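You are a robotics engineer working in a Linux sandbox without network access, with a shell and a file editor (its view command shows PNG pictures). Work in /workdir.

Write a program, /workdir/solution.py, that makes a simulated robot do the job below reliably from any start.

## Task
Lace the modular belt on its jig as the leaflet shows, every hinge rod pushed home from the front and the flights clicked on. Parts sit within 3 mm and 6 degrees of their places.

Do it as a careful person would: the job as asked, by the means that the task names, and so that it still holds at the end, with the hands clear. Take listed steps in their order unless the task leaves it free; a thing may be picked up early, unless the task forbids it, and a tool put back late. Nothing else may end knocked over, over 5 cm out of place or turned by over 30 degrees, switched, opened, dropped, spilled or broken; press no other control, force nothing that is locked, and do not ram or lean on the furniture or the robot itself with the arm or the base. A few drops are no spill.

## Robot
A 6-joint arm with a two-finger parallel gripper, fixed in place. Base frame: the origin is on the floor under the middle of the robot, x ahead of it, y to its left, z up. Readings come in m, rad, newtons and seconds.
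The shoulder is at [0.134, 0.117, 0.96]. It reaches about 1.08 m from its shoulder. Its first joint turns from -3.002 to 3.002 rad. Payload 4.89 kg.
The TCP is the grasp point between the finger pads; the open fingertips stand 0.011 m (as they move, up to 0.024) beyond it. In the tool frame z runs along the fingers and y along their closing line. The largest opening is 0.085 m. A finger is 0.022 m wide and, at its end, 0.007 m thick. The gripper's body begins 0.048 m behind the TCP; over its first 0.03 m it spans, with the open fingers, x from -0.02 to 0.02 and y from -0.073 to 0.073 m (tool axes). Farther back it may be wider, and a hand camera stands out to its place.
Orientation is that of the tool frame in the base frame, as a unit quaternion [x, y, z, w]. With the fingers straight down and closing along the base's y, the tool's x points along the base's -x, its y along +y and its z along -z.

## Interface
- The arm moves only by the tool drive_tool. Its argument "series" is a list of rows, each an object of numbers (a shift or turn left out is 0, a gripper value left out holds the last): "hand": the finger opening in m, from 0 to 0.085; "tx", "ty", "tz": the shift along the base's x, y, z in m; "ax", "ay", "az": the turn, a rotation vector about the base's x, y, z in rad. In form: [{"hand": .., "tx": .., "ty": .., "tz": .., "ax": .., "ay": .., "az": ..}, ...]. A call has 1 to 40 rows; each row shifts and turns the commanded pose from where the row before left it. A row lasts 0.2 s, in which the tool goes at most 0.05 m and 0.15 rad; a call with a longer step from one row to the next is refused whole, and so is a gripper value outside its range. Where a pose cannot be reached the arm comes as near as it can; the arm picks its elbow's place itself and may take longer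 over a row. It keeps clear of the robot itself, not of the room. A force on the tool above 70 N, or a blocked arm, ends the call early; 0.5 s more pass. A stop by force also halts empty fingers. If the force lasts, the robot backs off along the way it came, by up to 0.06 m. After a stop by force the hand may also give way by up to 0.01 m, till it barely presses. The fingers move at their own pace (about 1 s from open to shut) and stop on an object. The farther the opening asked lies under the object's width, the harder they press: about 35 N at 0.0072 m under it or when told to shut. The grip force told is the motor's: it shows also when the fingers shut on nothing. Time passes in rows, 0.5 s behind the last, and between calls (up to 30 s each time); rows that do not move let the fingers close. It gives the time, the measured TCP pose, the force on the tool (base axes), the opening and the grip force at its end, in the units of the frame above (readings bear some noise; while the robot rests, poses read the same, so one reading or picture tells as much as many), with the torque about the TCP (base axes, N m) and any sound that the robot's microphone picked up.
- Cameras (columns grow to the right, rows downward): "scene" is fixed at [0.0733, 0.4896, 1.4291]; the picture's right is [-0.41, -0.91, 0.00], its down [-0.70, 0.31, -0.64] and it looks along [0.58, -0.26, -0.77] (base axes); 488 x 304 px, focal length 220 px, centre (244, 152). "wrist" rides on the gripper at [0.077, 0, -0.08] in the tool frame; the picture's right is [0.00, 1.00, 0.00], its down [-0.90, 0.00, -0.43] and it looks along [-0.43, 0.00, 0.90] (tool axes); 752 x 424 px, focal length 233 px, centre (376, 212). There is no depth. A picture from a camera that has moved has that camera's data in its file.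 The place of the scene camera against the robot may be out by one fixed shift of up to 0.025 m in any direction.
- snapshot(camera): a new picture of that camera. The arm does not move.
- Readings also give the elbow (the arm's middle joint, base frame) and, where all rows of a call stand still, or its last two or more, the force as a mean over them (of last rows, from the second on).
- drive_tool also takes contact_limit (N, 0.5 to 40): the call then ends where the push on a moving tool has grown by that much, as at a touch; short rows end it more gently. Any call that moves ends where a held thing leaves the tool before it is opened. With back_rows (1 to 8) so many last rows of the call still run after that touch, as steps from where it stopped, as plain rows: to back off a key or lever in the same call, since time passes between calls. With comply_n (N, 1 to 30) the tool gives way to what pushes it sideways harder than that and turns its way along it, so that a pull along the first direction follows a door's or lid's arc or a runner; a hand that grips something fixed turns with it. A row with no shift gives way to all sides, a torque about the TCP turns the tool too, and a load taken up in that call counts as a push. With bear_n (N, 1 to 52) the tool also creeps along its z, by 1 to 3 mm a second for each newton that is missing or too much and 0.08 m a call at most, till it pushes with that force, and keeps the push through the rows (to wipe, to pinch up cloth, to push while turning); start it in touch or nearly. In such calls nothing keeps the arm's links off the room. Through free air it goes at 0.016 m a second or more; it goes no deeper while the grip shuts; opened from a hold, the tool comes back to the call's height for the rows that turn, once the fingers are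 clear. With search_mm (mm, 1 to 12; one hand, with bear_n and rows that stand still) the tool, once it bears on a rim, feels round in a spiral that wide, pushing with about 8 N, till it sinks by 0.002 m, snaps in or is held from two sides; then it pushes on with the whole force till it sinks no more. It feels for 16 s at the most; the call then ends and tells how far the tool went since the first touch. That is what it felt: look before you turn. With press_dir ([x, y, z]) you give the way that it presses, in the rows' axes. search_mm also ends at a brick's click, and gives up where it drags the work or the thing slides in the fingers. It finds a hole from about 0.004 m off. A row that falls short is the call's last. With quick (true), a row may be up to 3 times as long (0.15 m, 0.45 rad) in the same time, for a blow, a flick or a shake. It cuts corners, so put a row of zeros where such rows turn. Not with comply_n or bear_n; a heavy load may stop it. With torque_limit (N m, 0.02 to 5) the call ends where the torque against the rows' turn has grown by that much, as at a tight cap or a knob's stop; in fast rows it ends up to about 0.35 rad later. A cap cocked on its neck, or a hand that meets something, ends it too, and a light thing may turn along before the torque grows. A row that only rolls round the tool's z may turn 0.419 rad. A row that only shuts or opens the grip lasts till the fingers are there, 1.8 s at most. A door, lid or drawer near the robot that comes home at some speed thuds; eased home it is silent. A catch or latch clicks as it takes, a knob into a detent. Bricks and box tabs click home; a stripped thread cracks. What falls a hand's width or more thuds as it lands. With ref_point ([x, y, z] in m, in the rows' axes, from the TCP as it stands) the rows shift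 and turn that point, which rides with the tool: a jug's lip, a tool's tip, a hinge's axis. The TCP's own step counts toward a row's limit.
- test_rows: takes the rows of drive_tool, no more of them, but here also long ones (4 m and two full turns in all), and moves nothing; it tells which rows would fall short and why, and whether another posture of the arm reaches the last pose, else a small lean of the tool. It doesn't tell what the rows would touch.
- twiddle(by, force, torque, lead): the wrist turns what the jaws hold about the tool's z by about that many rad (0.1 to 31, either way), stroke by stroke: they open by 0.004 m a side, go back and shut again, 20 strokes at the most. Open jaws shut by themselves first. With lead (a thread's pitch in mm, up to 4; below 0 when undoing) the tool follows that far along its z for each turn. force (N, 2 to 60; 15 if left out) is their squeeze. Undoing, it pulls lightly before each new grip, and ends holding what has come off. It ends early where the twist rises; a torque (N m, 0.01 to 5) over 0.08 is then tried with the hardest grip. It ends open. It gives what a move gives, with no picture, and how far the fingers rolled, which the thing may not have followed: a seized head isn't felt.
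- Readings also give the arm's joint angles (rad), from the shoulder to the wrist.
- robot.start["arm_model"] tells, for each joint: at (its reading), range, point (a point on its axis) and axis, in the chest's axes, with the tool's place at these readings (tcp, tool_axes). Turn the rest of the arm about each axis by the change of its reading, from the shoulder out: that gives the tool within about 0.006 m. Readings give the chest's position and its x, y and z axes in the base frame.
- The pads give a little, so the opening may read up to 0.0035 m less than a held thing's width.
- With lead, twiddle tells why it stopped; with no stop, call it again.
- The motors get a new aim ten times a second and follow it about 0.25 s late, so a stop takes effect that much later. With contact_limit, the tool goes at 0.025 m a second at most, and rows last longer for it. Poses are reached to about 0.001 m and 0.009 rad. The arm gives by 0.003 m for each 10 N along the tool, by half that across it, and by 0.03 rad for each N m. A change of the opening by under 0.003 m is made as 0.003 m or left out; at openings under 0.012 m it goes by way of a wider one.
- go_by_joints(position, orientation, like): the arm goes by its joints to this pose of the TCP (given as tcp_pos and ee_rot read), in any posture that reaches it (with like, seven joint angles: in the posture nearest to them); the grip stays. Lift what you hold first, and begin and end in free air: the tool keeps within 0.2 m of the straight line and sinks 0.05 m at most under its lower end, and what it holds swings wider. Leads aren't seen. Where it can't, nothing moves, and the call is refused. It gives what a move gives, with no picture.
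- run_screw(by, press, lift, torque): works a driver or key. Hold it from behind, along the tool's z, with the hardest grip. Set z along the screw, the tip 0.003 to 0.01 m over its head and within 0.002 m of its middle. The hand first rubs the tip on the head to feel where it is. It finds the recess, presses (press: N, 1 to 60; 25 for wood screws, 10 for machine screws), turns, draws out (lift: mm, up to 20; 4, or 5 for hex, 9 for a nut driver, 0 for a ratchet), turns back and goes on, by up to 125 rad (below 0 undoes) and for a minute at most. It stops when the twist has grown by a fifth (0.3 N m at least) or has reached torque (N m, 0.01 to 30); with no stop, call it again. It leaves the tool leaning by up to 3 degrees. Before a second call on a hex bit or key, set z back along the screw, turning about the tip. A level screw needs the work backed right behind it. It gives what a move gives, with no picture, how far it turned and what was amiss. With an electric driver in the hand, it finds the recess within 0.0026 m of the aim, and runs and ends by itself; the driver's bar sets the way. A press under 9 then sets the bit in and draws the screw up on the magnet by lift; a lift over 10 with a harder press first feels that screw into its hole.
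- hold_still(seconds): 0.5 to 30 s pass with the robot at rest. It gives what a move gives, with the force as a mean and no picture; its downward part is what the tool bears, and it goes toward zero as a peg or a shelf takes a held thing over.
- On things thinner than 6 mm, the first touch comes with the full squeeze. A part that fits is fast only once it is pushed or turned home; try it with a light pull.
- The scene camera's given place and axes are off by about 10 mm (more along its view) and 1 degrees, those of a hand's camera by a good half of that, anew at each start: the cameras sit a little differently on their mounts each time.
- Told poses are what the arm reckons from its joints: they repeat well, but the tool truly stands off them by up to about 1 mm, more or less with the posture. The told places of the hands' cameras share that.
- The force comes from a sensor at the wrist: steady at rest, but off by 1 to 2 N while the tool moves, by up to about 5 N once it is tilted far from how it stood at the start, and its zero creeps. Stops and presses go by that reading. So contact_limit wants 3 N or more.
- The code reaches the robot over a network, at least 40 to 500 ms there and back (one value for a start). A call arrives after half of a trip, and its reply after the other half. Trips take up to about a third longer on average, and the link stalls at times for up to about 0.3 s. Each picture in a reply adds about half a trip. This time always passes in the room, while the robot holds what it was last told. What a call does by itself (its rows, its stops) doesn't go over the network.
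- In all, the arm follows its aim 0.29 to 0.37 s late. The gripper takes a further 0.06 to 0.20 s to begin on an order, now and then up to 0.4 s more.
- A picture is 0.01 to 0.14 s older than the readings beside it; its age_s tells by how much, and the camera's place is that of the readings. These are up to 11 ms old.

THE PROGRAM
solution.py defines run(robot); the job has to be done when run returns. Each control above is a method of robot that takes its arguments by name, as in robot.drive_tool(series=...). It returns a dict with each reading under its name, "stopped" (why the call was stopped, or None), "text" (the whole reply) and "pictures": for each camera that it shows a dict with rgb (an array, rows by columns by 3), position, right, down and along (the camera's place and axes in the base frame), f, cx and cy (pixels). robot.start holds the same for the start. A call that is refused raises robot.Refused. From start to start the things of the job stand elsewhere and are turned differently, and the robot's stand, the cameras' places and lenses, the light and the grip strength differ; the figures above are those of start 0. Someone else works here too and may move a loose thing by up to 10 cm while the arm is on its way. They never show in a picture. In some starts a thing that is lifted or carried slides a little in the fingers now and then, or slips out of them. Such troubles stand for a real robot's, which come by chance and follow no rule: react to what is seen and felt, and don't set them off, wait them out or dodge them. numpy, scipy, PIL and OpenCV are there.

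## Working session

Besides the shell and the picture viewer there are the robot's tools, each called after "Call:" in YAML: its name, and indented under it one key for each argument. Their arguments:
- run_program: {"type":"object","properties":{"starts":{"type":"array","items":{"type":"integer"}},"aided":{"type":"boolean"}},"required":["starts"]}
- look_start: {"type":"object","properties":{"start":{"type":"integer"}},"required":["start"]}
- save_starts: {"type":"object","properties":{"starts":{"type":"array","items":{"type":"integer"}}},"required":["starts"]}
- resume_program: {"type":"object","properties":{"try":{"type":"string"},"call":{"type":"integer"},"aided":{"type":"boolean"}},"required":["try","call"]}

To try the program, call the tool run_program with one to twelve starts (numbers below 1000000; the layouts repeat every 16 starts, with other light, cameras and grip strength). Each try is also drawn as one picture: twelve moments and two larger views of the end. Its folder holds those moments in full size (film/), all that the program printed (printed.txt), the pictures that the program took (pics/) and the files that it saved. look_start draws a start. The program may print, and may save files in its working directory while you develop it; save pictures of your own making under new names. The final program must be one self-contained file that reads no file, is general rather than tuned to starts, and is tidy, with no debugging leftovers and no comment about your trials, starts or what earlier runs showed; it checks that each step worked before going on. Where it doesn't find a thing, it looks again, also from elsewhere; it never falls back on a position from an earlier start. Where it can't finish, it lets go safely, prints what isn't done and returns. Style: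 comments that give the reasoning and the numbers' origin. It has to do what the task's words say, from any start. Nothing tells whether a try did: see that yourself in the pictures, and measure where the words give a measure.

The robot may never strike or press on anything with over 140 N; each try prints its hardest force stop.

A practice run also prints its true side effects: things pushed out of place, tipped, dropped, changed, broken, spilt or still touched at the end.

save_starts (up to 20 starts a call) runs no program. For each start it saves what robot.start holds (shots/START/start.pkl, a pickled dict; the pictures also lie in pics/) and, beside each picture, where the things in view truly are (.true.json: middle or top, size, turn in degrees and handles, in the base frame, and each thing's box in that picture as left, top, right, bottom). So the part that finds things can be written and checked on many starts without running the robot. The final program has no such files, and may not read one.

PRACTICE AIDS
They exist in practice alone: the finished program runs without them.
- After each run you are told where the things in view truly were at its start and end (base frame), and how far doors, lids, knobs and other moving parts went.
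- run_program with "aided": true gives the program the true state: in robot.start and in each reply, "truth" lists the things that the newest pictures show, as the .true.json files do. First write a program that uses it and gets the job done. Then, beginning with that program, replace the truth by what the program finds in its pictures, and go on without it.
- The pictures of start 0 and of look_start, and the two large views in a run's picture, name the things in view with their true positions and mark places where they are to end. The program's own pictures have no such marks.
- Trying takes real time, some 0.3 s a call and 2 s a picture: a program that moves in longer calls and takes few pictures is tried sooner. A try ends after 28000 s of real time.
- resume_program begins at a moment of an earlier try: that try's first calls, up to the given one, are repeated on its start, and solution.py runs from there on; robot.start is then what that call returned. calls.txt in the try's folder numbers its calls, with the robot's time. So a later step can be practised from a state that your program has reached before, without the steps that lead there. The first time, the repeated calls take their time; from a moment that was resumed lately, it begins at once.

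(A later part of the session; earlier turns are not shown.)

```bash
cd /workdir; cat src/a_models.py
```

```text
"""Lace the modular belt on its jig, as the leaflet shows.

The leaflet's steps: seven modules go on the jig's teeth, starting at the red comb, plain and
studded by turns, each with its two-knuckle side toward the comb; six rods go into the six
hinges from the front; three flights are clicked onto the studded modules.

Everything is located by fitting the outline of a solid model to the wrist camera's pictures.
The jig doubles as the target on which that camera's mount is calibrated. Parts are measured
again in the fingers before they are set, and each step is checked by sight and by touch.

Poses are 4 x 4 matrices in the base frame, lengths are metres. The parts' sizes are written
in mm; they were measured in close pictures, scaled by the 40 mm pitch on the jig's label.
"""
import itertools

import cv2
import numpy as np
from scipy.spatial.transform import Rotation

MM = 1e-3
DEG = np.pi / 180
UP = np.array([0.0, 0.0, 1.0])


class Trouble(Exception):
    """A step did not work out; the caller looks again and retries, or gives up."""


# ------------------------------------------------------------------------------ geometry

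def pose(shift=(0, 0, 0), turn=(0, 0, 0)):
    T = np.eye(4)
    T[:3, :3] = cv2.Rodrigues(np.array(turn, float))[0]
    T[:3, 3] = shift
    return T


def shift(x=0, y=0, z=0):
    """A pure shift, given in mm."""
    return pose(np.array([x, y, z]) * MM)


def turn(x=0, y=0, z=0):
    """A pure turn, given as a rotation vector in degrees."""
    return pose(turn=np.array([x, y, z]) * DEG)


def inv(T):
    back = np.eye(4)
    back[:3, :3] = T[:3, :3].T
    back[:3, 3] = -T[:3, :3].T @ T[:3, 3]
    return back


def apply(T, points):
    return np.asarray(points, float) @ T[:3, :3].T + T[:3, 3]


def rotvec(R):
    return Rotation.from_matrix(R[:3, :3]).as_rotvec()


def misfit(place, T):
    """How far T lies from a place, in that place's axes: (shift in mm, turn in degrees)."""
    between = inv(place) @ T
    return between[:3, 3] / MM, rotvec(between) / DEG


def within(place, T, mm, degrees):
    off, turned = misfit(place, T)
    return np.linalg.norm(off) <= mm and np.linalg.norm(turned) <= degrees


def bearing(vector):
    """The direction of a vector seen from above, in degrees."""
    return np.arctan2(vector[1], vector[0]) / DEG


def unit(vector):
    return vector / np.linalg.norm(vector)


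def ramp(value, low, high):
    return np.clip((value - low) / (high - low), 0, 1)


# -------------------------------------------------------------------------------- models

def box(x0, x1, y0, y1, z0, z1):
    return np.array(list(itertools.product((x0, x1), (y0, y1), (z0, z1))), float) * MM


def hull(*corner_sets):
    """A convex piece is just its corners; its outline is taken when it is drawn."""
    return np.vstack(corner_sets)


def lathe(profile, axis):
    """A round piece about the y or z axis, from (height, radius) pairs."""
    angles = np.arange(16) * np.pi / 8
    ring = np.array([[r * np.cos(a), r * np.sin(a), h] for h, r in profile for a in angles])
    return (ring if axis == "z" else ring[:, [0, 2, 1]]) * MM


def knuckle(side, y0, y1):
    """A hinge knuckle: 14 mm across, its bore half a pitch from the module's middle."""
    arc = [(20 + 7 * np.cos(a), 7 + 7 * np.sin(a)) for a in np.linspace(-90, 90, 13) * DEG]
    return np.array([[side * x, y, z] for x, z in arc + [(10, 0), (10, 14)]
                     for y in (y0, y1)]) * MM


class Shape:
    """A solid of one colour, made of convex pieces."""

    def __init__(self, name, colour, pieces):
        self.name, self.colour, self.pieces = name, colour, pieces
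        self.corners = np.vstack(pieces)
        self.low, self.high = self.corners.min(0), self.corners.max(0)
        self.middle = (self.low + self.high) / 2

    def resting(self, attitude, gap=0):
        """The pose with this attitude, centred over the origin, `gap` mm above z = 0."""
        x, y, _ = apply(attitude, self.middle)
        return pose([-x, -y, gap * MM - apply(attitude, self.corners)[:, 2].min()]) @ attitude


PITCH = 40          # mm, from the jig's label
BED_HEIGHT = 24     # mm from the bench top to the jig's bed
BENCH_GUESS = 0.74  # m, a usual bench height; only for the first search, the jig gives the rest

# Module: origin under its middle, x toward the three knuckles, y along the hinges.
_LINK = [box(-11.75, 11.75, -27.7, 27.7, 0, 14), knuckle(1, -5.2, 5.2),
         knuckle(1, 17.3, 27.7), knuckle(1, -17.3, -27.7),
         knuckle(-1, 6.45, 16.15), knuckle(-1, -6.45, -16.15)]
_STUD = lathe([(14, 2.9), (17.65, 2.9), (19.35, 1.75)], "z")
PLAIN = Shape("plain module", "blue", _LINK)
STUDDED = Shape("studded module", "white",
                _LINK + [apply(shift(y=y), _STUD) for y in (-18, 18)])
MODULES = PLAIN, STUDDED
# Rod: origin under the head, y toward the point.
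ROD = Shape("rod", "orange", [lathe([(-12.8, 4.6), (-11.8, 5.6), (-1, 5.6), (0, 4.6)], "y"),
                              lathe([(-1, 2.8), (52, 2.8), (56.1, 1)], "y")])
HEAD = Shape("rod's head", "orange", ROD.pieces[:1])
# Flight: origin under its foot, y along it, z up the chamfered blade.
FLIGHT = Shape("flight", "green",
               [box(-9.85, 9.85, -27.7, 27.7, 0, 8.7),
                hull(box(-2.8, 2.8, -26.3, 26.3, 3, 35.6), box(-1.4, 1.4, -27.7, 27.7, 3, 35.6),
                     box(-1.4, 1.4, -26.3, 26.3, 3, 37))])

# Jig: origin on the bed at the middle tooth, x away from the red comb, y toward the back.
_TOOTH = hull(box(-5.6, 5.6, -9.6, 9.6, 0, 3.1), box(-3.1, 3.1, -6.9, 6.9, 3.1, 7))
TEETH = Shape("teeth", "spot", [apply(shift(x=k * PITCH), _TOOTH) for k in range(-3, 4)])
PLATE = Shape("plate", "not wood", [box(-185.2, 155, -40, 40, -23, -18)])
BED = Shape("bed", "white", [box(-170, 150, -23, 23, -18, 0)])
COMB = Shape("comb", "red", [box(-168, -137, -28, 28, 0, 14)])
COMB_TOP = np.array([-156, 0, 14]) * MM
BOLTS = [Shape("bolt", "dark", [box(x - 7, x + 7, y - 7, y + 7, -18, -11)])
         for x in (-177, 147) for y in (-32, 32)]
JIG = [TEETH, PLATE, BED, COMB] + BOLTS
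# Leaflet: origin in the middle of its lower edge; z runs up the sheet, which leans back.
SHEET = Shape("leaflet", "white", [box(-212, 212, 0, 2, 0, 306)])
SHEET_LEAN = turn(x=-30)
# For keeping clear of it: the sheet with 8 mm to spare, and its foot, in the bench's axes.
PLACARD = Shape("leaflet", "white", [box(-220, 220, -6, 10, 0, 314)])
FOOT = Shape("leaflet's foot", "white", [box(-220, 220, 0, 165, 0, 4)])
# The stretch of the rod rest under one rod, in that rod's frame: floor, rails and their posts.
CRADLE = Shape("rod rest", "dark", [box(-17, 17, 2, 48, -18.6, -14)] + [
    box(-x, x, y, y + 6, -18.6, top) for y in (2, 42) for x, top in ((17, -2.8), (7, 1.5))])
# What the hand needs free round the belt: all that stands higher than a module on the bench.
WORKROOM = Shape("room to work", None, [box(-165, 165, -120, 60, -3, 100)])

# The ways in which a part can be set down: the useful one, then those halfway from upside down.
# A fallen flight lies on its foot's edge and its blade's tip, a rod on its head and its point.
RESTS = {shape: [shape.resting(attitude) for attitude in attitudes] for shape, attitudes in (
    (PLAIN, (turn(), turn(x=90), turn(x=-90))), (STUDDED, (turn(), turn(x=90), turn(x=-90))),
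    (ROD, (turn(x=-3),)), (FLIGHT, (turn(), turn(y=104), turn(y=-104))))}
# A flight may also lie with its blade on the jig's plate, or stand on that blade.
FLIGHT_LIES = [FLIGHT.resting(turn(y=angle)) for angle in (0, 104, 90, 180)]
CRADLED_ROD = ROD.resting(turn(), gap=13)

# The finished belt in the jig's frame, in the leaflet's order. A hinge lies half a pitch
# behind a module, 7 mm up; a rod is home when its head meets the 56 mm wide belt.
BELT = ([(MODULES[k % 2], shift(x=(k - 3) * PITCH)) for k in range(7)]
        + [(ROD, shift((k - 2.5) * PITCH, -28, 7)) for k in range(6)]
        + [(FLIGHT, shift((k - 3) * PITCH, 0, 14)) for k in (1, 3, 5)])


def finger_length(opening):
    """How far the fingertips stand beyond the TCP (mm): they swing on an arc as they shut.

    The ends are the robot's data; the values between were felt on the bench top.
    """
    return float(np.interp(opening / MM, (11, 20, 40, 56, 70, 85), (24.3, 24, 22.7, 20, 16.5, 11)))


def hand_pieces(opening):
    """The fingers, their links and the palm in the tool frame, as the wrist camera sees them."""
    gap, tip = opening / MM / 2, finger_length(opening)
    side = [box(-11, 11, gap, gap + 7.5, tip - 38, tip),
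            hull(box(-8, 8, gap + 7, gap + 13, tip - 5, tip - 4),
                 box(-8, 8, gap + 7, gap + 17, tip - 42, tip - 41)),
            hull(box(-14, 14, gap + 3, gap + 14, tip - 46, tip - 36),
                 box(-20, 20, gap + 2, gap + 14, tip - 58, tip - 57),
                 box(-20, 20, 6, 20, -76, -75)),
            hull(box(-14, 14, gap + 10, gap + 32, tip - 54, tip - 42),
                 box(-14, 14, 25, 50 + gap / 2, -76, -75))]
    return side + [piece * [1, -1, 1] for piece in side] + [box(-30, 30, -38, 38, -76, -62)]
```

```bash
cd /workdir; cat src/b_vision.py
```

```text
# -------------------------------------------------------------------------------- vision

# The colour maps below are ratios between channels, taken after the bench's pine has been
# scaled to this tone; that takes out brightness and colour cast.
PINE = np.array([210.0, 170.0, 115.0])
NEAR = 20 * MM  # nothing nearer to the lens than this is drawn


def pine_mask(rgb):
    hue, saturation, value = cv2.split(cv2.cvtColor(rgb, cv2.COLOR_RGB2HSV))
    return (hue > 10) & (hue < 25) & (saturation > 55) & (saturation < 170) & (value > 70)


def sample(image, pixels):
    """The image at fractional pixels, which are given as an array (rows, columns, 2)."""
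    pixels = np.asarray(pixels, np.float32)
    return cv2.remap(image, pixels[..., 0], pixels[..., 1], cv2.INTER_CUBIC,
                     borderMode=cv2.BORDER_REPLICATE)


def paint(size, outlines):
    """A mask (rows, columns) that is 1 inside the convex hull of each set of pixels."""
    mask = np.zeros(size, np.uint8)
    for pixels in outlines:
        sixteenths = np.round(np.clip(pixels, -20000, 20000) * 16).astype(np.int32)
        cv2.fillConvexPoly(mask, cv2.convexHull(sixteenths), 1, cv2.LINE_8, 4)
    return mask


def grow(mask, pixels):
    return cv2.dilate(mask, cv2.getStructuringElement(cv2.MORPH_ELLIPSE, (2 * pixels + 1,) * 2))


class View:
    """One picture, with the pose of the camera that took it."""

    def __init__(self, picture, mount=np.eye(4)):
        raw = np.ascontiguousarray(picture["rgb"], np.uint8)
        self.pine = pine_mask(raw)
        gain = PINE / np.median(raw[self.pine], 0) if self.pine.mean() > 0.02 else 1
        self.rgb = (raw * gain).astype(np.float32)
        self.size = raw.shape[:2]
        self.focal = picture["f"]
        self.centre = np.array([picture["cx"], picture["cy"]]) - 0.5
        axes = np.stack([picture["right"], picture["down"], picture["along"]], 1)
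        self.told = pose(picture["position"], rotvec(axes))
        self.camera = self.told @ mount
        self.blocked = np.zeros(self.size, np.uint8)
        self.maps = {}

    def colour(self, name):
        """A map from 0 to 1 of how surely each pixel has this colour.

        Each ramp spans the gap between a part's own ratio and that of its nearest
        look-alike: the jig's steel for blue, the floor for green, shaded pine for orange.
        """
        if name not in self.maps:
            r, g, b = cv2.split(self.rgb + 4)
            rules = {
                "blue": lambda: ramp((b - r) / (b + r), 0.16, 0.32),
                "green": lambda: ramp((g - np.maximum(r, b)) / (g + np.maximum(r, b)), 0.06, 0.2),
                "orange": lambda: ramp((r - g) / (r + g), 0.15, 0.23) * ramp(g / b, 1.1, 1.4),
                "red": lambda: ramp((r - g) / (r + g), 0.1, 0.22) * ramp(g / b, 1.35, 1.15),
                "not wood": lambda: ramp(b / r, 0.62, 0.85),
                "white": lambda: (self.colour("not wood") * ramp(g, 60, 110)
                                  * ramp(np.maximum(b, g) / r, 1.7, 1.4)),
                "dark": lambda: ramp(g, 120, 70),
                # Darker than its surroundings, however the steel bed happens to shine.
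                "spot": lambda: ramp(g / cv2.morphologyEx(g, cv2.MORPH_CLOSE, np.ones((41, 41))),
                                     0.85, 0.55),
            }
            self.maps[name] = rules[name]().astype(np.float32)
        return self.maps[name]

    def lens(self, seen):
        """Pixels of points given in the camera's frame."""
        return seen[..., :2] / np.maximum(seen[..., 2:], 5 * MM) * self.focal + self.centre

    def pixels(self, points):
        return self.lens(apply(inv(self.camera), points))

    def on_level(self, pixels, height):
        """Where the rays through these pixels meet a level plane."""
        slopes = (np.asarray(pixels, float) - self.centre) / self.focal
        rays = np.concatenate([slopes, np.ones_like(slopes[..., :1])], -1) @ self.camera[:3, :3].T
        eye = self.camera[:3, 3]
        return eye + rays * (height - eye[2]) / np.minimum(rays[..., 2:], -1e-3)

    def lookup(self, image, points, otherwise):
        """An image's values where these points appear, `otherwise` outside the picture."""
        pixels = self.pixels(points)
        seen = self.inside(pixels)
        column, row = np.moveaxis(np.round(pixels * seen[..., None]).astype(int), -1, 0)
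        return np.where(seen, image[row, column], otherwise)

    def cover(self, pieces):
        """The mask of convex pieces given in the base frame."""
        outlines = []
        for piece in pieces:
            seen = apply(inv(self.camera), piece)
            # What reaches behind the lens is cut off just before it.
            ahead, behind = seen[seen[:, 2] > NEAR], seen[seen[:, 2] <= NEAR][:, None]
            cuts = ahead + (behind - ahead) * (ahead[:, 2:] - NEAR) / (ahead - behind)[..., 2:]
            if len(ahead):
                outlines.append(self.lens(np.vstack([ahead, cuts.reshape(-1, 3)])))
        return paint(self.size, outlines)

    def inside(self, pixels, margin=0):
        return ((pixels >= margin) & (pixels <= np.array(self.size[::-1]) - 1 - margin)).all(-1)


def placed(shape, T):
    return [apply(T, piece) for piece in shape.pieces]


def outline(view, to_camera, shape, blocked):
    """Points along a shape's visible outline: (model points, pixels, outward normals)."""
    rims = []
    for piece in shape.pieces:
        seen = apply(to_camera, piece)
        if seen[:, 2].min() > NEAR:
            pixels = view.lens(seen)
            order = cv2.convexHull(pixels.astype(np.float32), returnPoints=False)[:, 0]
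            sides = np.roll(pixels[order], -1, 0) - pixels[order]
            lengths = np.linalg.norm(sides, axis=1) + 1e-9
            normals = sides[:, ::-1] * [1, -1] / lengths[:, None]
            rims.append((piece[order], seen[order, 2], pixels[order], sides, lengths, normals))
    found = [np.zeros((0, 7))]
    for rim in rims:
        corners, depths, starts, sides, lengths, normals = rim
        marks = np.r_[0, np.cumsum(lengths)]
        along = np.arange(1, marks[-1], max(1.5, marks[-1] / 250))
        i = np.searchsorted(marks, along) - 1
        j = (i + 1) % len(corners)
        share = (along - marks[i]) / lengths[i]
        pixels = starts[i] + sides[i] * share[:, None]
        keep = view.inside(pixels, 4)
        # Blur rounds sharp corners off, and where two pieces meet there is no outline.
        for mark in marks[:-1][(normals * np.roll(normals, 1, 0)).sum(1) < 0.7]:
            keep &= abs((along - mark + marks[-1] / 2) % marks[-1] - marks[-1] / 2) > 1.2
        for other in rims:
            if other is not rim:
                beyond = (pixels + 1.5 * normals[i]) @ other[5].T - (other[2] * other[5]).sum(1)
                keep &= beyond.max(1) > 0.5
        share = (share * depths[i] / (share * depths[i] + (1 - share) * depths[j]))[:, None]
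        found.append(np.c_[corners[i] * (1 - share) + corners[j] * share, pixels, normals[i]][keep])
    found = np.vstack(found)
    column, row = np.round(found[:, 3:5]).astype(int).T
    found = found[blocked[row, column] == 0]
    return found[:, :3], found[:, 3:5], found[:, 5:]


def find_edges(view, colour, pixels, normals, reach):
    """How far along each normal the picture's edge lies (pixels), and whether there is one.

    The edge is the steepest change in the picture at which the part's colour ends.
    """
    steps = np.arange(-reach - 2.5, reach + 2.6, 0.5)
    lines = pixels[:, None] + normals[:, None] * steps[:, None]
    across = (normals[:, ::-1] * [-0.7, 0.7])[:, None]
    profile = sum(sample(view.rgb, lines + k * across) for k in (-1, 0, 1)) / 3
    likeness = sample(view.colour(colour), lines)
    slope = np.linalg.norm(profile[:, 2:] - profile[:, :-2], axis=2)
    before, here, after = slope[:, 2:-4], slope[:, 3:-3], slope[:, 4:-2]
    ends = np.clip(likeness[:, :-8] - likeness[:, 8:], 0, 1)
    steps = steps[4:-4]
    merit = here * ends * ((here > before) & (here >= after) & (ends > 0.25) & (here > 5))
    best = np.arange(len(pixels)), (merit * np.exp(-0.5 * (steps / (reach + 0.5)) ** 2)).argmax(1)
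    bend = np.minimum(before[best] - 2 * here[best] + after[best], -1e-6)
    fine = np.clip((before[best] - after[best]) / (2 * bend), -0.5, 0.5)
    return steps[best[1]] + 0.5 * fine, merit[best] > 0


class Fit:
    """Fits a pose so that a model's outline falls on the edges of one or more pictures.

    `layers` lists (view, shape, mask of hidden pixels). The pose may move from `guess` along
    and about the axes of `frame`; `spread` gives the expected size of these six moves (mm and
    degrees) and `mount_spread` that of the camera's on its mount. A last unknown takes up
    the fraction of a pixel by which blur fattens or thins every outline.
    """
    NOISE = 0.5  # pixels; more than one edge's own scatter, since neighbours err together

    def __init__(self, layers, guess, frame, spread, reaches=(5, 4, 3, 2, 2, 1.5),
                 mount_spread=(0,) * 6, start=(0,) * 6):
        self.guess, self.frame = guess, frame
        self.scale = np.r_[spread, mount_spread, 0.3]
        free = np.flatnonzero(self.scale)
        x = np.r_[start, np.zeros(7)]
        self.support = self.count = 0
        for reach in reaches:
            edges, total = self._edges(x, layers, reach)
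            if sum(len(edge[1]) for edge in edges) < 8:
                self.support = 0
                break
            for _ in range(3):
                errors = self._errors(x, edges)
                slopes = np.stack([self._errors(x + 0.01 * np.eye(13)[k], edges) - errors
                                   for k in free], 1) * 100 / self.NOISE
                weighted = slopes.T / (1 + (errors / (0.3 * reach)) ** 2)
                prior = self.scale[free] ** -2.0
                x[free] -= np.linalg.solve(weighted @ slopes + np.diag(prior),
                                           weighted @ errors / self.NOISE + prior * x[free])
            self.count = int((abs(self._errors(x, edges)) < 0.8).sum())
            self.support = self.count / total
        self.moved = x[:6]
        self.pose, self.mount = self._poses(x)

    def _poses(self, x):
        moved = self.frame @ pose(x[:3] * MM, x[3:6] * DEG) @ inv(self.frame) @ self.guess
        return moved, pose(x[6:9] * MM, x[9:12] * DEG)

    def _edges(self, x, layers, reach):
        T, mount = self._poses(x)
        edges, total = [], 0
        for view, shape, hidden in layers:
            points, pixels, normals = outline(view, inv(view.camera @ mount) @ T, shape, hidden)
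            if len(points):
                off, good = find_edges(view, shape.colour, pixels, normals, reach)
                edges.append((view, points[good], normals[good],
                              ((pixels * normals).sum(1) + off)[good]))
                total += len(points)
        return edges, total

    def _errors(self, x, edges):
        T, mount = self._poses(x)
        return np.concatenate([
            (view.lens(apply(inv(view.camera @ mount) @ T, points)) * normals).sum(1) + x[12] - at
            for view, points, normals, at in edges])


def agreement(view, shape, T, hidden):
    """How well a part's colour fills its silhouette and stops there.

    Gives the share that is filled, the share of a rim round it that has the colour too, and
    the share of the silhouette that is in view at all.
    """
    pixels = view.pixels(apply(T, shape.corners))
    body = view.cover(placed(shape, T))
    rim = grow(body, 4) - grow(body, 1)
    likeness = view.colour(shape.colour)
    seen, seen_rim = (body > 0) & (hidden == 0), (rim > 0) & (hidden == 0)
    if seen.sum() < 20 or not seen_rim.any():
        return 0.0, 1.0, 0.0
    return (likeness[seen].mean(), likeness[seen_rim].mean(),
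            seen.sum() / body.sum() * view.inside(pixels).mean())


def match_silhouettes(view, shape, signs, window, guesses):
    """Slides each guess's silhouette over a window of the picture.

    `signs` is +1 on the part's colour, -1 off it and 0 where the picture is hidden. Gives
    (score, pose) for each guess, the best first.
    """
    zoom = min(1.0, 36 / np.ptp(view.pixels(apply(guesses[0], shape.corners)), axis=0).max())
    corner = np.array(window[:2], float)
    warp = np.c_[np.eye(2) * zoom, -corner * zoom]
    patch = cv2.warpAffine(signs, warp, tuple(np.ceil((window[2:] - corner) * zoom).astype(int)))
    results = []
    for T in guesses:
        pieces = [view.pixels(piece) * zoom for piece in placed(shape, T)]
        low = np.vstack(pieces).min(0) - 3
        size = np.ceil(np.vstack(pieces).max(0) - low + 4).astype(int)[::-1]
        if (size > patch.shape).any():
            continue
        body = paint(size, [piece - low for piece in pieces])
        kernel = 2.0 * body - grow(body, 2)
        scores = cv2.matchTemplate(patch, kernel.astype(np.float32), cv2.TM_CCORR)
        _, best, _, at = cv2.minMaxLoc(scores)
        middle = apply(T, shape.middle)
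        moved = view.on_level(view.pixels(middle) + corner + (np.array(at) - low) / zoom, middle[2])
        results.append((best / abs(kernel).sum(), pose(moved - middle) @ T))
    return sorted(results, key=lambda result: -result[0])


def settle(view, shape, guess, hidden, spread=(20, 20, 0.5, 0.5, 0.5, 20)):
    """Fits a part that rests on something level: it is free to slide and turn, little more."""
    return Fit([(view, shape, hidden)], guess, pose(apply(guess, shape.middle)), spread)


def merit(view, shape, fit, hidden):
    """From 0 to 1: how surely the picture shows this part at the fitted pose."""
    filled, spilt, visible = agreement(view, shape, fit.pose, hidden)
    return (filled - spilt) * (0.4 + 0.6 * fit.support) * ramp(visible, 0.45, 0.7)


def find_parts(view, shape, bench, hidden, wanted):
    """All parts of one shape that rest on the bench where `wanted(point)`: [(merit, pose)]."""
    likeness = view.colour(shape.colour) * (hidden == 0)
    signs = ((2 * likeness - 1) * (hidden == 0)).astype(np.float32)
    count, labels, blobs, middles = cv2.connectedComponentsWithStats(
        (likeness > 0.5).astype(np.uint8))
    found = []
    for label in sorted(range(1, count), key=lambda label: -blobs[label, 4]):
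        left, top, width, height, area = blobs[label]
        spot = view.on_level(middles[label], bench + 10 * MM) - 10 * MM * UP
        if area < 20 or not wanted(spot):
            continue
        body = view.cover(placed(shape, pose(spot) @ RESTS[shape][0]))
        if not 0.25 * body.sum() < area < 6 * body.sum():
            continue
        pad = 0.6 * np.ptp(view.pixels(spot + shape.corners), axis=0).max() + 6
        window = np.array([left - pad, top - pad, left + width + pad, top + height + pad])
        rests = FLIGHT_LIES if shape is FLIGHT else RESTS[shape][:1]
        if shape is ROD:
            # A rod's size hardly tells its height, but the grey of the rest round it does.
            blob = (labels == label).astype(np.uint8)
            around = (grow(blob, 7) > grow(blob, 2)) & (hidden == 0)
            if view.colour("not wood")[around].sum() > around.sum() / 4:
                rests = [CRADLED_ROD]
        # A thin rod misses its silhouette sooner than a broad part does, when turned.
        guesses = [pose(spot) @ turn(z=yaw) @ rest for rest in rests
                   for yaw in range(0, 360, 6 if shape is ROD else 10)]
        # One blob may be two parts that touch in the picture.
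        for _ in range(1 + (area > 1.4 * body.sum())):
            fits, tried = [], []
            for score, T in match_silhouettes(view, shape, signs, window, guesses):
                if score < 0.35 or len(tried) == 4:
                    break
                if not any(within(other, T, 6, 13) for other in tried):
                    tried.append(T)
                    fit = settle(view, shape, T, hidden)
                    fits.append((merit(view, shape, fit, hidden), fit.pose))
            best = max(fits, key=lambda result: result[0], default=(0, None))
            if best[0] < 0.45:
                break
            found.append(best)
            signs[grow(view.cover(placed(shape, best[1])), 1) > 0] = -0.5
    return found


def guess_stray(sights, shape, cloud, sunk):
    """Rough poses, the best first, at which a part fills its colour's patch in all the pictures.

    Many random poses round the densest spot of that colour each feel their own way downhill.
    """
    def strayed(points):
        return np.mean([view.lookup(image, points, 1) for view, image in maps], 0)

    def costs_of(spots, turns):
        points = spots[:, None] + skin @ turns.as_matrix().transpose(0, 2, 1)
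        short = [np.clip(extents - (view.pixels(points) @ compass).max(1), 0, 12).mean(1)
                 for view, extents in patches]
        return strayed(points).mean(1) + np.mean(short, 0) / 3 + sunk(points) / 5

    # A point costs nothing on the colour, 1 where it is hidden, and 1 more for each pixel beside.
    maps = []
    for view, hidden in sights:
        coloured = (view.colour(shape.colour) > 0.5) & (hidden == 0)
        beside = cv2.distanceTransform(np.uint8(~coloured & (hidden == 0)), cv2.DIST_L2, 3)
        maps.append((view, ~coloured + np.minimum(beside, 12)))
    cloud = cloud[strayed(cloud) < 0.7]
    if len(cloud) < 5:
        return []
    dice = np.random.default_rng(0)
    near = np.linalg.norm(dice.choice(cloud, (100, 1)) - cloud, axis=2) < 40 * MM
    cloud = cloud[near[(near @ (1 - strayed(cloud))).argmax()]]
    # The part must also reach as far as that patch does, in each of twelve directions.
    compass = np.array([[np.cos(a), np.sin(a)] for a in np.arange(12) * np.pi / 6]).T
    patches = []
    for view, image in maps:
        pixels = np.argwhere((image == 0) & (grow(view.cover([cloud]), 4) > 0))[:, ::-1]
        patches += [(view, (pixels @ compass).max(0))] if len(pixels) else []
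    chords = np.vstack([dice.choice(piece, (120 // len(shape.pieces), 2)) for piece in shape.pieces])
    share = dice.beta(0.3, 0.3, (len(chords), 1))  # mostly near the pieces' corners
    skin = chords[:, 0] * share + chords[:, 1] * (1 - share) - shape.middle
    spots, turns = dice.choice(cloud, 2000), Rotation.from_quat(dice.normal(size=(2000, 4)))
    costs = costs_of(spots, turns)
    for rounds, stride, kept in ((20, 5, 600), (40, 2.5, 200), (80, 1, 200)):  # strides in mm
        for k in range(rounds):
            steps = dice.normal(size=(len(spots), 3)) * stride
            new_spots = spots + steps * MM * (k % 2 == 0)
            new_turns = Rotation.from_rotvec(steps / 25 * (k % 2)) * turns
            new_costs = costs_of(new_spots, new_turns)
            down = new_costs < costs
            spots[down], turns[down], costs[down] = new_spots[down], new_turns[down], new_costs[down]
        best = np.argsort(costs)[:kept]
        spots, turns, costs = spots[best], turns[best], costs[best]
    return [pose(spot, vector) @ pose(-shape.middle) for spot, vector in zip(spots, turns.as_rotvec())]


def find_stray(sights, shape, cloud, sunk, hints):
    """A part that lies any way up among these points, or at a hinted pose: (merit, pose) or None.

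    `sights` lists (view, mask of the pixels that tell nothing) from several sides;
    `sunk(points)` tells how many mm a set of points reaches into solid things.
    """
    layers = [(view, shape, hidden) for view, hidden in sights]
    tried, found = list(hints), []
    for T in guess_stray(sights, shape, cloud, sunk):
        if len(tried) < 12 and not any(look_alike(shape, other, T, 5) for other in tried):
            tried.append(T)
    for T in tried:
        fit = Fit(layers, T, pose(apply(T, shape.middle)), (8, 8, 8, 15, 15, 15),
                  (8, 6, 4, 3, 2, 2, 1.5))
        filled, spilt, _ = np.median([agreement(view, shape, fit.pose, hidden)
                                      for view, hidden in sights], 0)
        # A module is the same both ways up but for its studs, which tell too little.
        sure = (filled - spilt) * ramp(sunk(apply(fit.pose, shape.pieces[0])), 5, 1)
        found.append((fit.count * sure, fit.support * sure, fit.pose))
    return max(found, key=lambda result: result[0])[1:] if found else None


def tell_faces(views, T):
    """A module's pose, turned over if need be: its outline is the same upside down.

    The pocket for the tooth, 12 by 20 mm, is a dark patch in the underside.
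    """
    def squareness(view, T):
        clear = not view.lookup(view.blocked, apply(T, pocket), 1).any()
        return clear * unit(T[:3, 3] - view.camera[:3, 3]) @ T[:3, 2]

    pocket, face = grid(range(-4, 5, 2), range(-8, 9, 2), [0]), grid((-9, 9), range(-24, 25, 4), [0])
    over = shift(z=7) @ turn(x=180) @ shift(z=-7)
    view, under = max(itertools.product(views, (T, T @ over)), key=lambda pair: squareness(*pair))
    light = [view.lookup(view.rgb.sum(2), apply(under, points), 0) for points in (pocket, face)]
    return under if np.percentile(light[0], 15) < 0.8 * np.median(light[1]) else under @ over


def look_alike(shape, one, other, mm):
    """Whether each piece at one pose has a piece at the other within so many mm."""
    middles = np.array([piece.mean(0) for piece in shape.pieces])
    if len(middles) < 3:
        # Two middles in a line say too little; a flight's ends and a rod's point add to them.
        middles = np.vstack([middles, shape.middle * [1, 0, 1] + np.outer([shape.low[1], shape.high[1]], [0, 1, 0])])
    gaps = np.linalg.norm(apply(one, middles)[:, None] - apply(other, middles), axis=2)
    return gaps.min(1).max() < mm * MM


def best_probed(view, probes, spots, yaws):
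    """The level pose at which sets of probe points fall best on their colours: (score, pose).

    `probes` lists (points, colour, sign); the score runs from 0 to 1.
    """
    best = (0.0, None)
    probes = [(points, np.where(view.blocked, 0.4, 0.5 + sign * (view.colour(colour) - 0.5)))
              for points, colour, sign in probes]
    for yaw in yaws:
        scores = np.mean([view.lookup(image, spots[:, None] + apply(turn(z=yaw), points), 0.4).mean(1)
                          for points, image in probes], 0)
        if scores.max() > best[0]:
            best = scores.max(), pose(spots[scores.argmax()]) @ turn(z=yaw)
    return best


def grid(xs, ys, zs):
    return np.array(list(itertools.product(xs, ys, zs)), float) * MM


def jig_layers(view, jig, others=()):
    """The outlines that locate the jig: its teeth on the bed and its plate on the bench."""
    def hidden(shapes):
        pieces = [piece for shape in shapes for piece in placed(shape, jig)]
        return view.blocked | grow(view.cover(pieces + list(others)), 3)
    return [(view, TEETH, hidden([COMB])), (view, PLATE, hidden([COMB, BED] + BOLTS))]


def spot_jig(view, combs, yaws):
    """The jig's pose, or None, given some places for the top of its comb and some yaws."""
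    teeth = np.arange(-3, 4) * PITCH
    probes = [(grid(teeth, (-3, 0, 3), [5]), "spot", 1),
              (grid(teeth + PITCH / 2, (-14, 0, 14), [0]), "white", 1),
              (grid(teeth, (-34, 34), [-18]), "dark", 1),
              (grid((-163, -156), (-20, 0, 20), [14]), "red", 1),
              (hull(grid(teeth, (-50, 50), [-24]), grid([168], (-20, 0, 20), [-24])),
               "not wood", -1)]
    probes = [(points - COMB_TOP, colour, sign) for points, colour, sign in probes]
    score, T = best_probed(view, probes, combs, yaws)
    if score < 0.62:
        return None
    T = T @ pose(-COMB_TOP)
    fit = Fit(jig_layers(view, T), T, T, (20, 20, 20, 0, 0, 5), (6, 5, 4, 3, 2, 2))
    return fit.pose if fit.support > 0.5 else None


def find_jig(view):
    """The jig's pose from one picture, or None. Each red patch is tried as its comb."""
    _, _, blobs, middles = cv2.connectedComponentsWithStats(
        (view.colour("red") > 0.4).astype(np.uint8))
    middles = middles[1:][np.argsort(-blobs[1:, 4])[:8]]
    near = range(-15, 16, 5)
    for rise in (0, -0.03, 0.03, -0.06, 0.06) if len(middles) else ():
        level = BENCH_GUESS + rise + BED_HEIGHT * MM + COMB_TOP[2]
        combs = (view.on_level(middles, level)[:, None] + grid(near, near, [0])).reshape(-1, 3)
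        jig = spot_jig(view, combs, range(0, 360, 2))
        if jig is not None:
            # The teeth look alike one pitch along; only the comb tells which is which.
            filled, _, visible = agreement(view, COMB, jig, view.blocked)
            if filled > 0.45 and visible > 0.8:
                return jig
    return None


def find_leaflet(view, jig):
    """The leaflet's pose, or None. It stands behind the jig, facing about the same way."""
    along, rise = np.linspace(-195, 195, 9), np.linspace(15, 150, 4)
    probes = [(apply(SHEET_LEAN, grid(along, [0], [12])), "white", 1),
              (apply(SHEET_LEAN, grid((-200, 200), [0], rise)), "white", 1),
              (grid(along, [-14], [0]), "white", -1),
              (apply(SHEET_LEAN, grid((-230, 230), [0], rise)), "white", -1)]
    spots = apply(jig, grid(range(-300, 301, 12), range(80, 501, 12), [-BED_HEIGHT]))
    score, T = best_probed(view, probes, spots, bearing(jig[:, 0]) + np.arange(-39, 40, 3))
    if score < 0.7:
        return None
    return Fit([(view, SHEET, view.blocked)], T @ SHEET_LEAN, T, (15, 15, 0, 1, 0, 3)).pose
```

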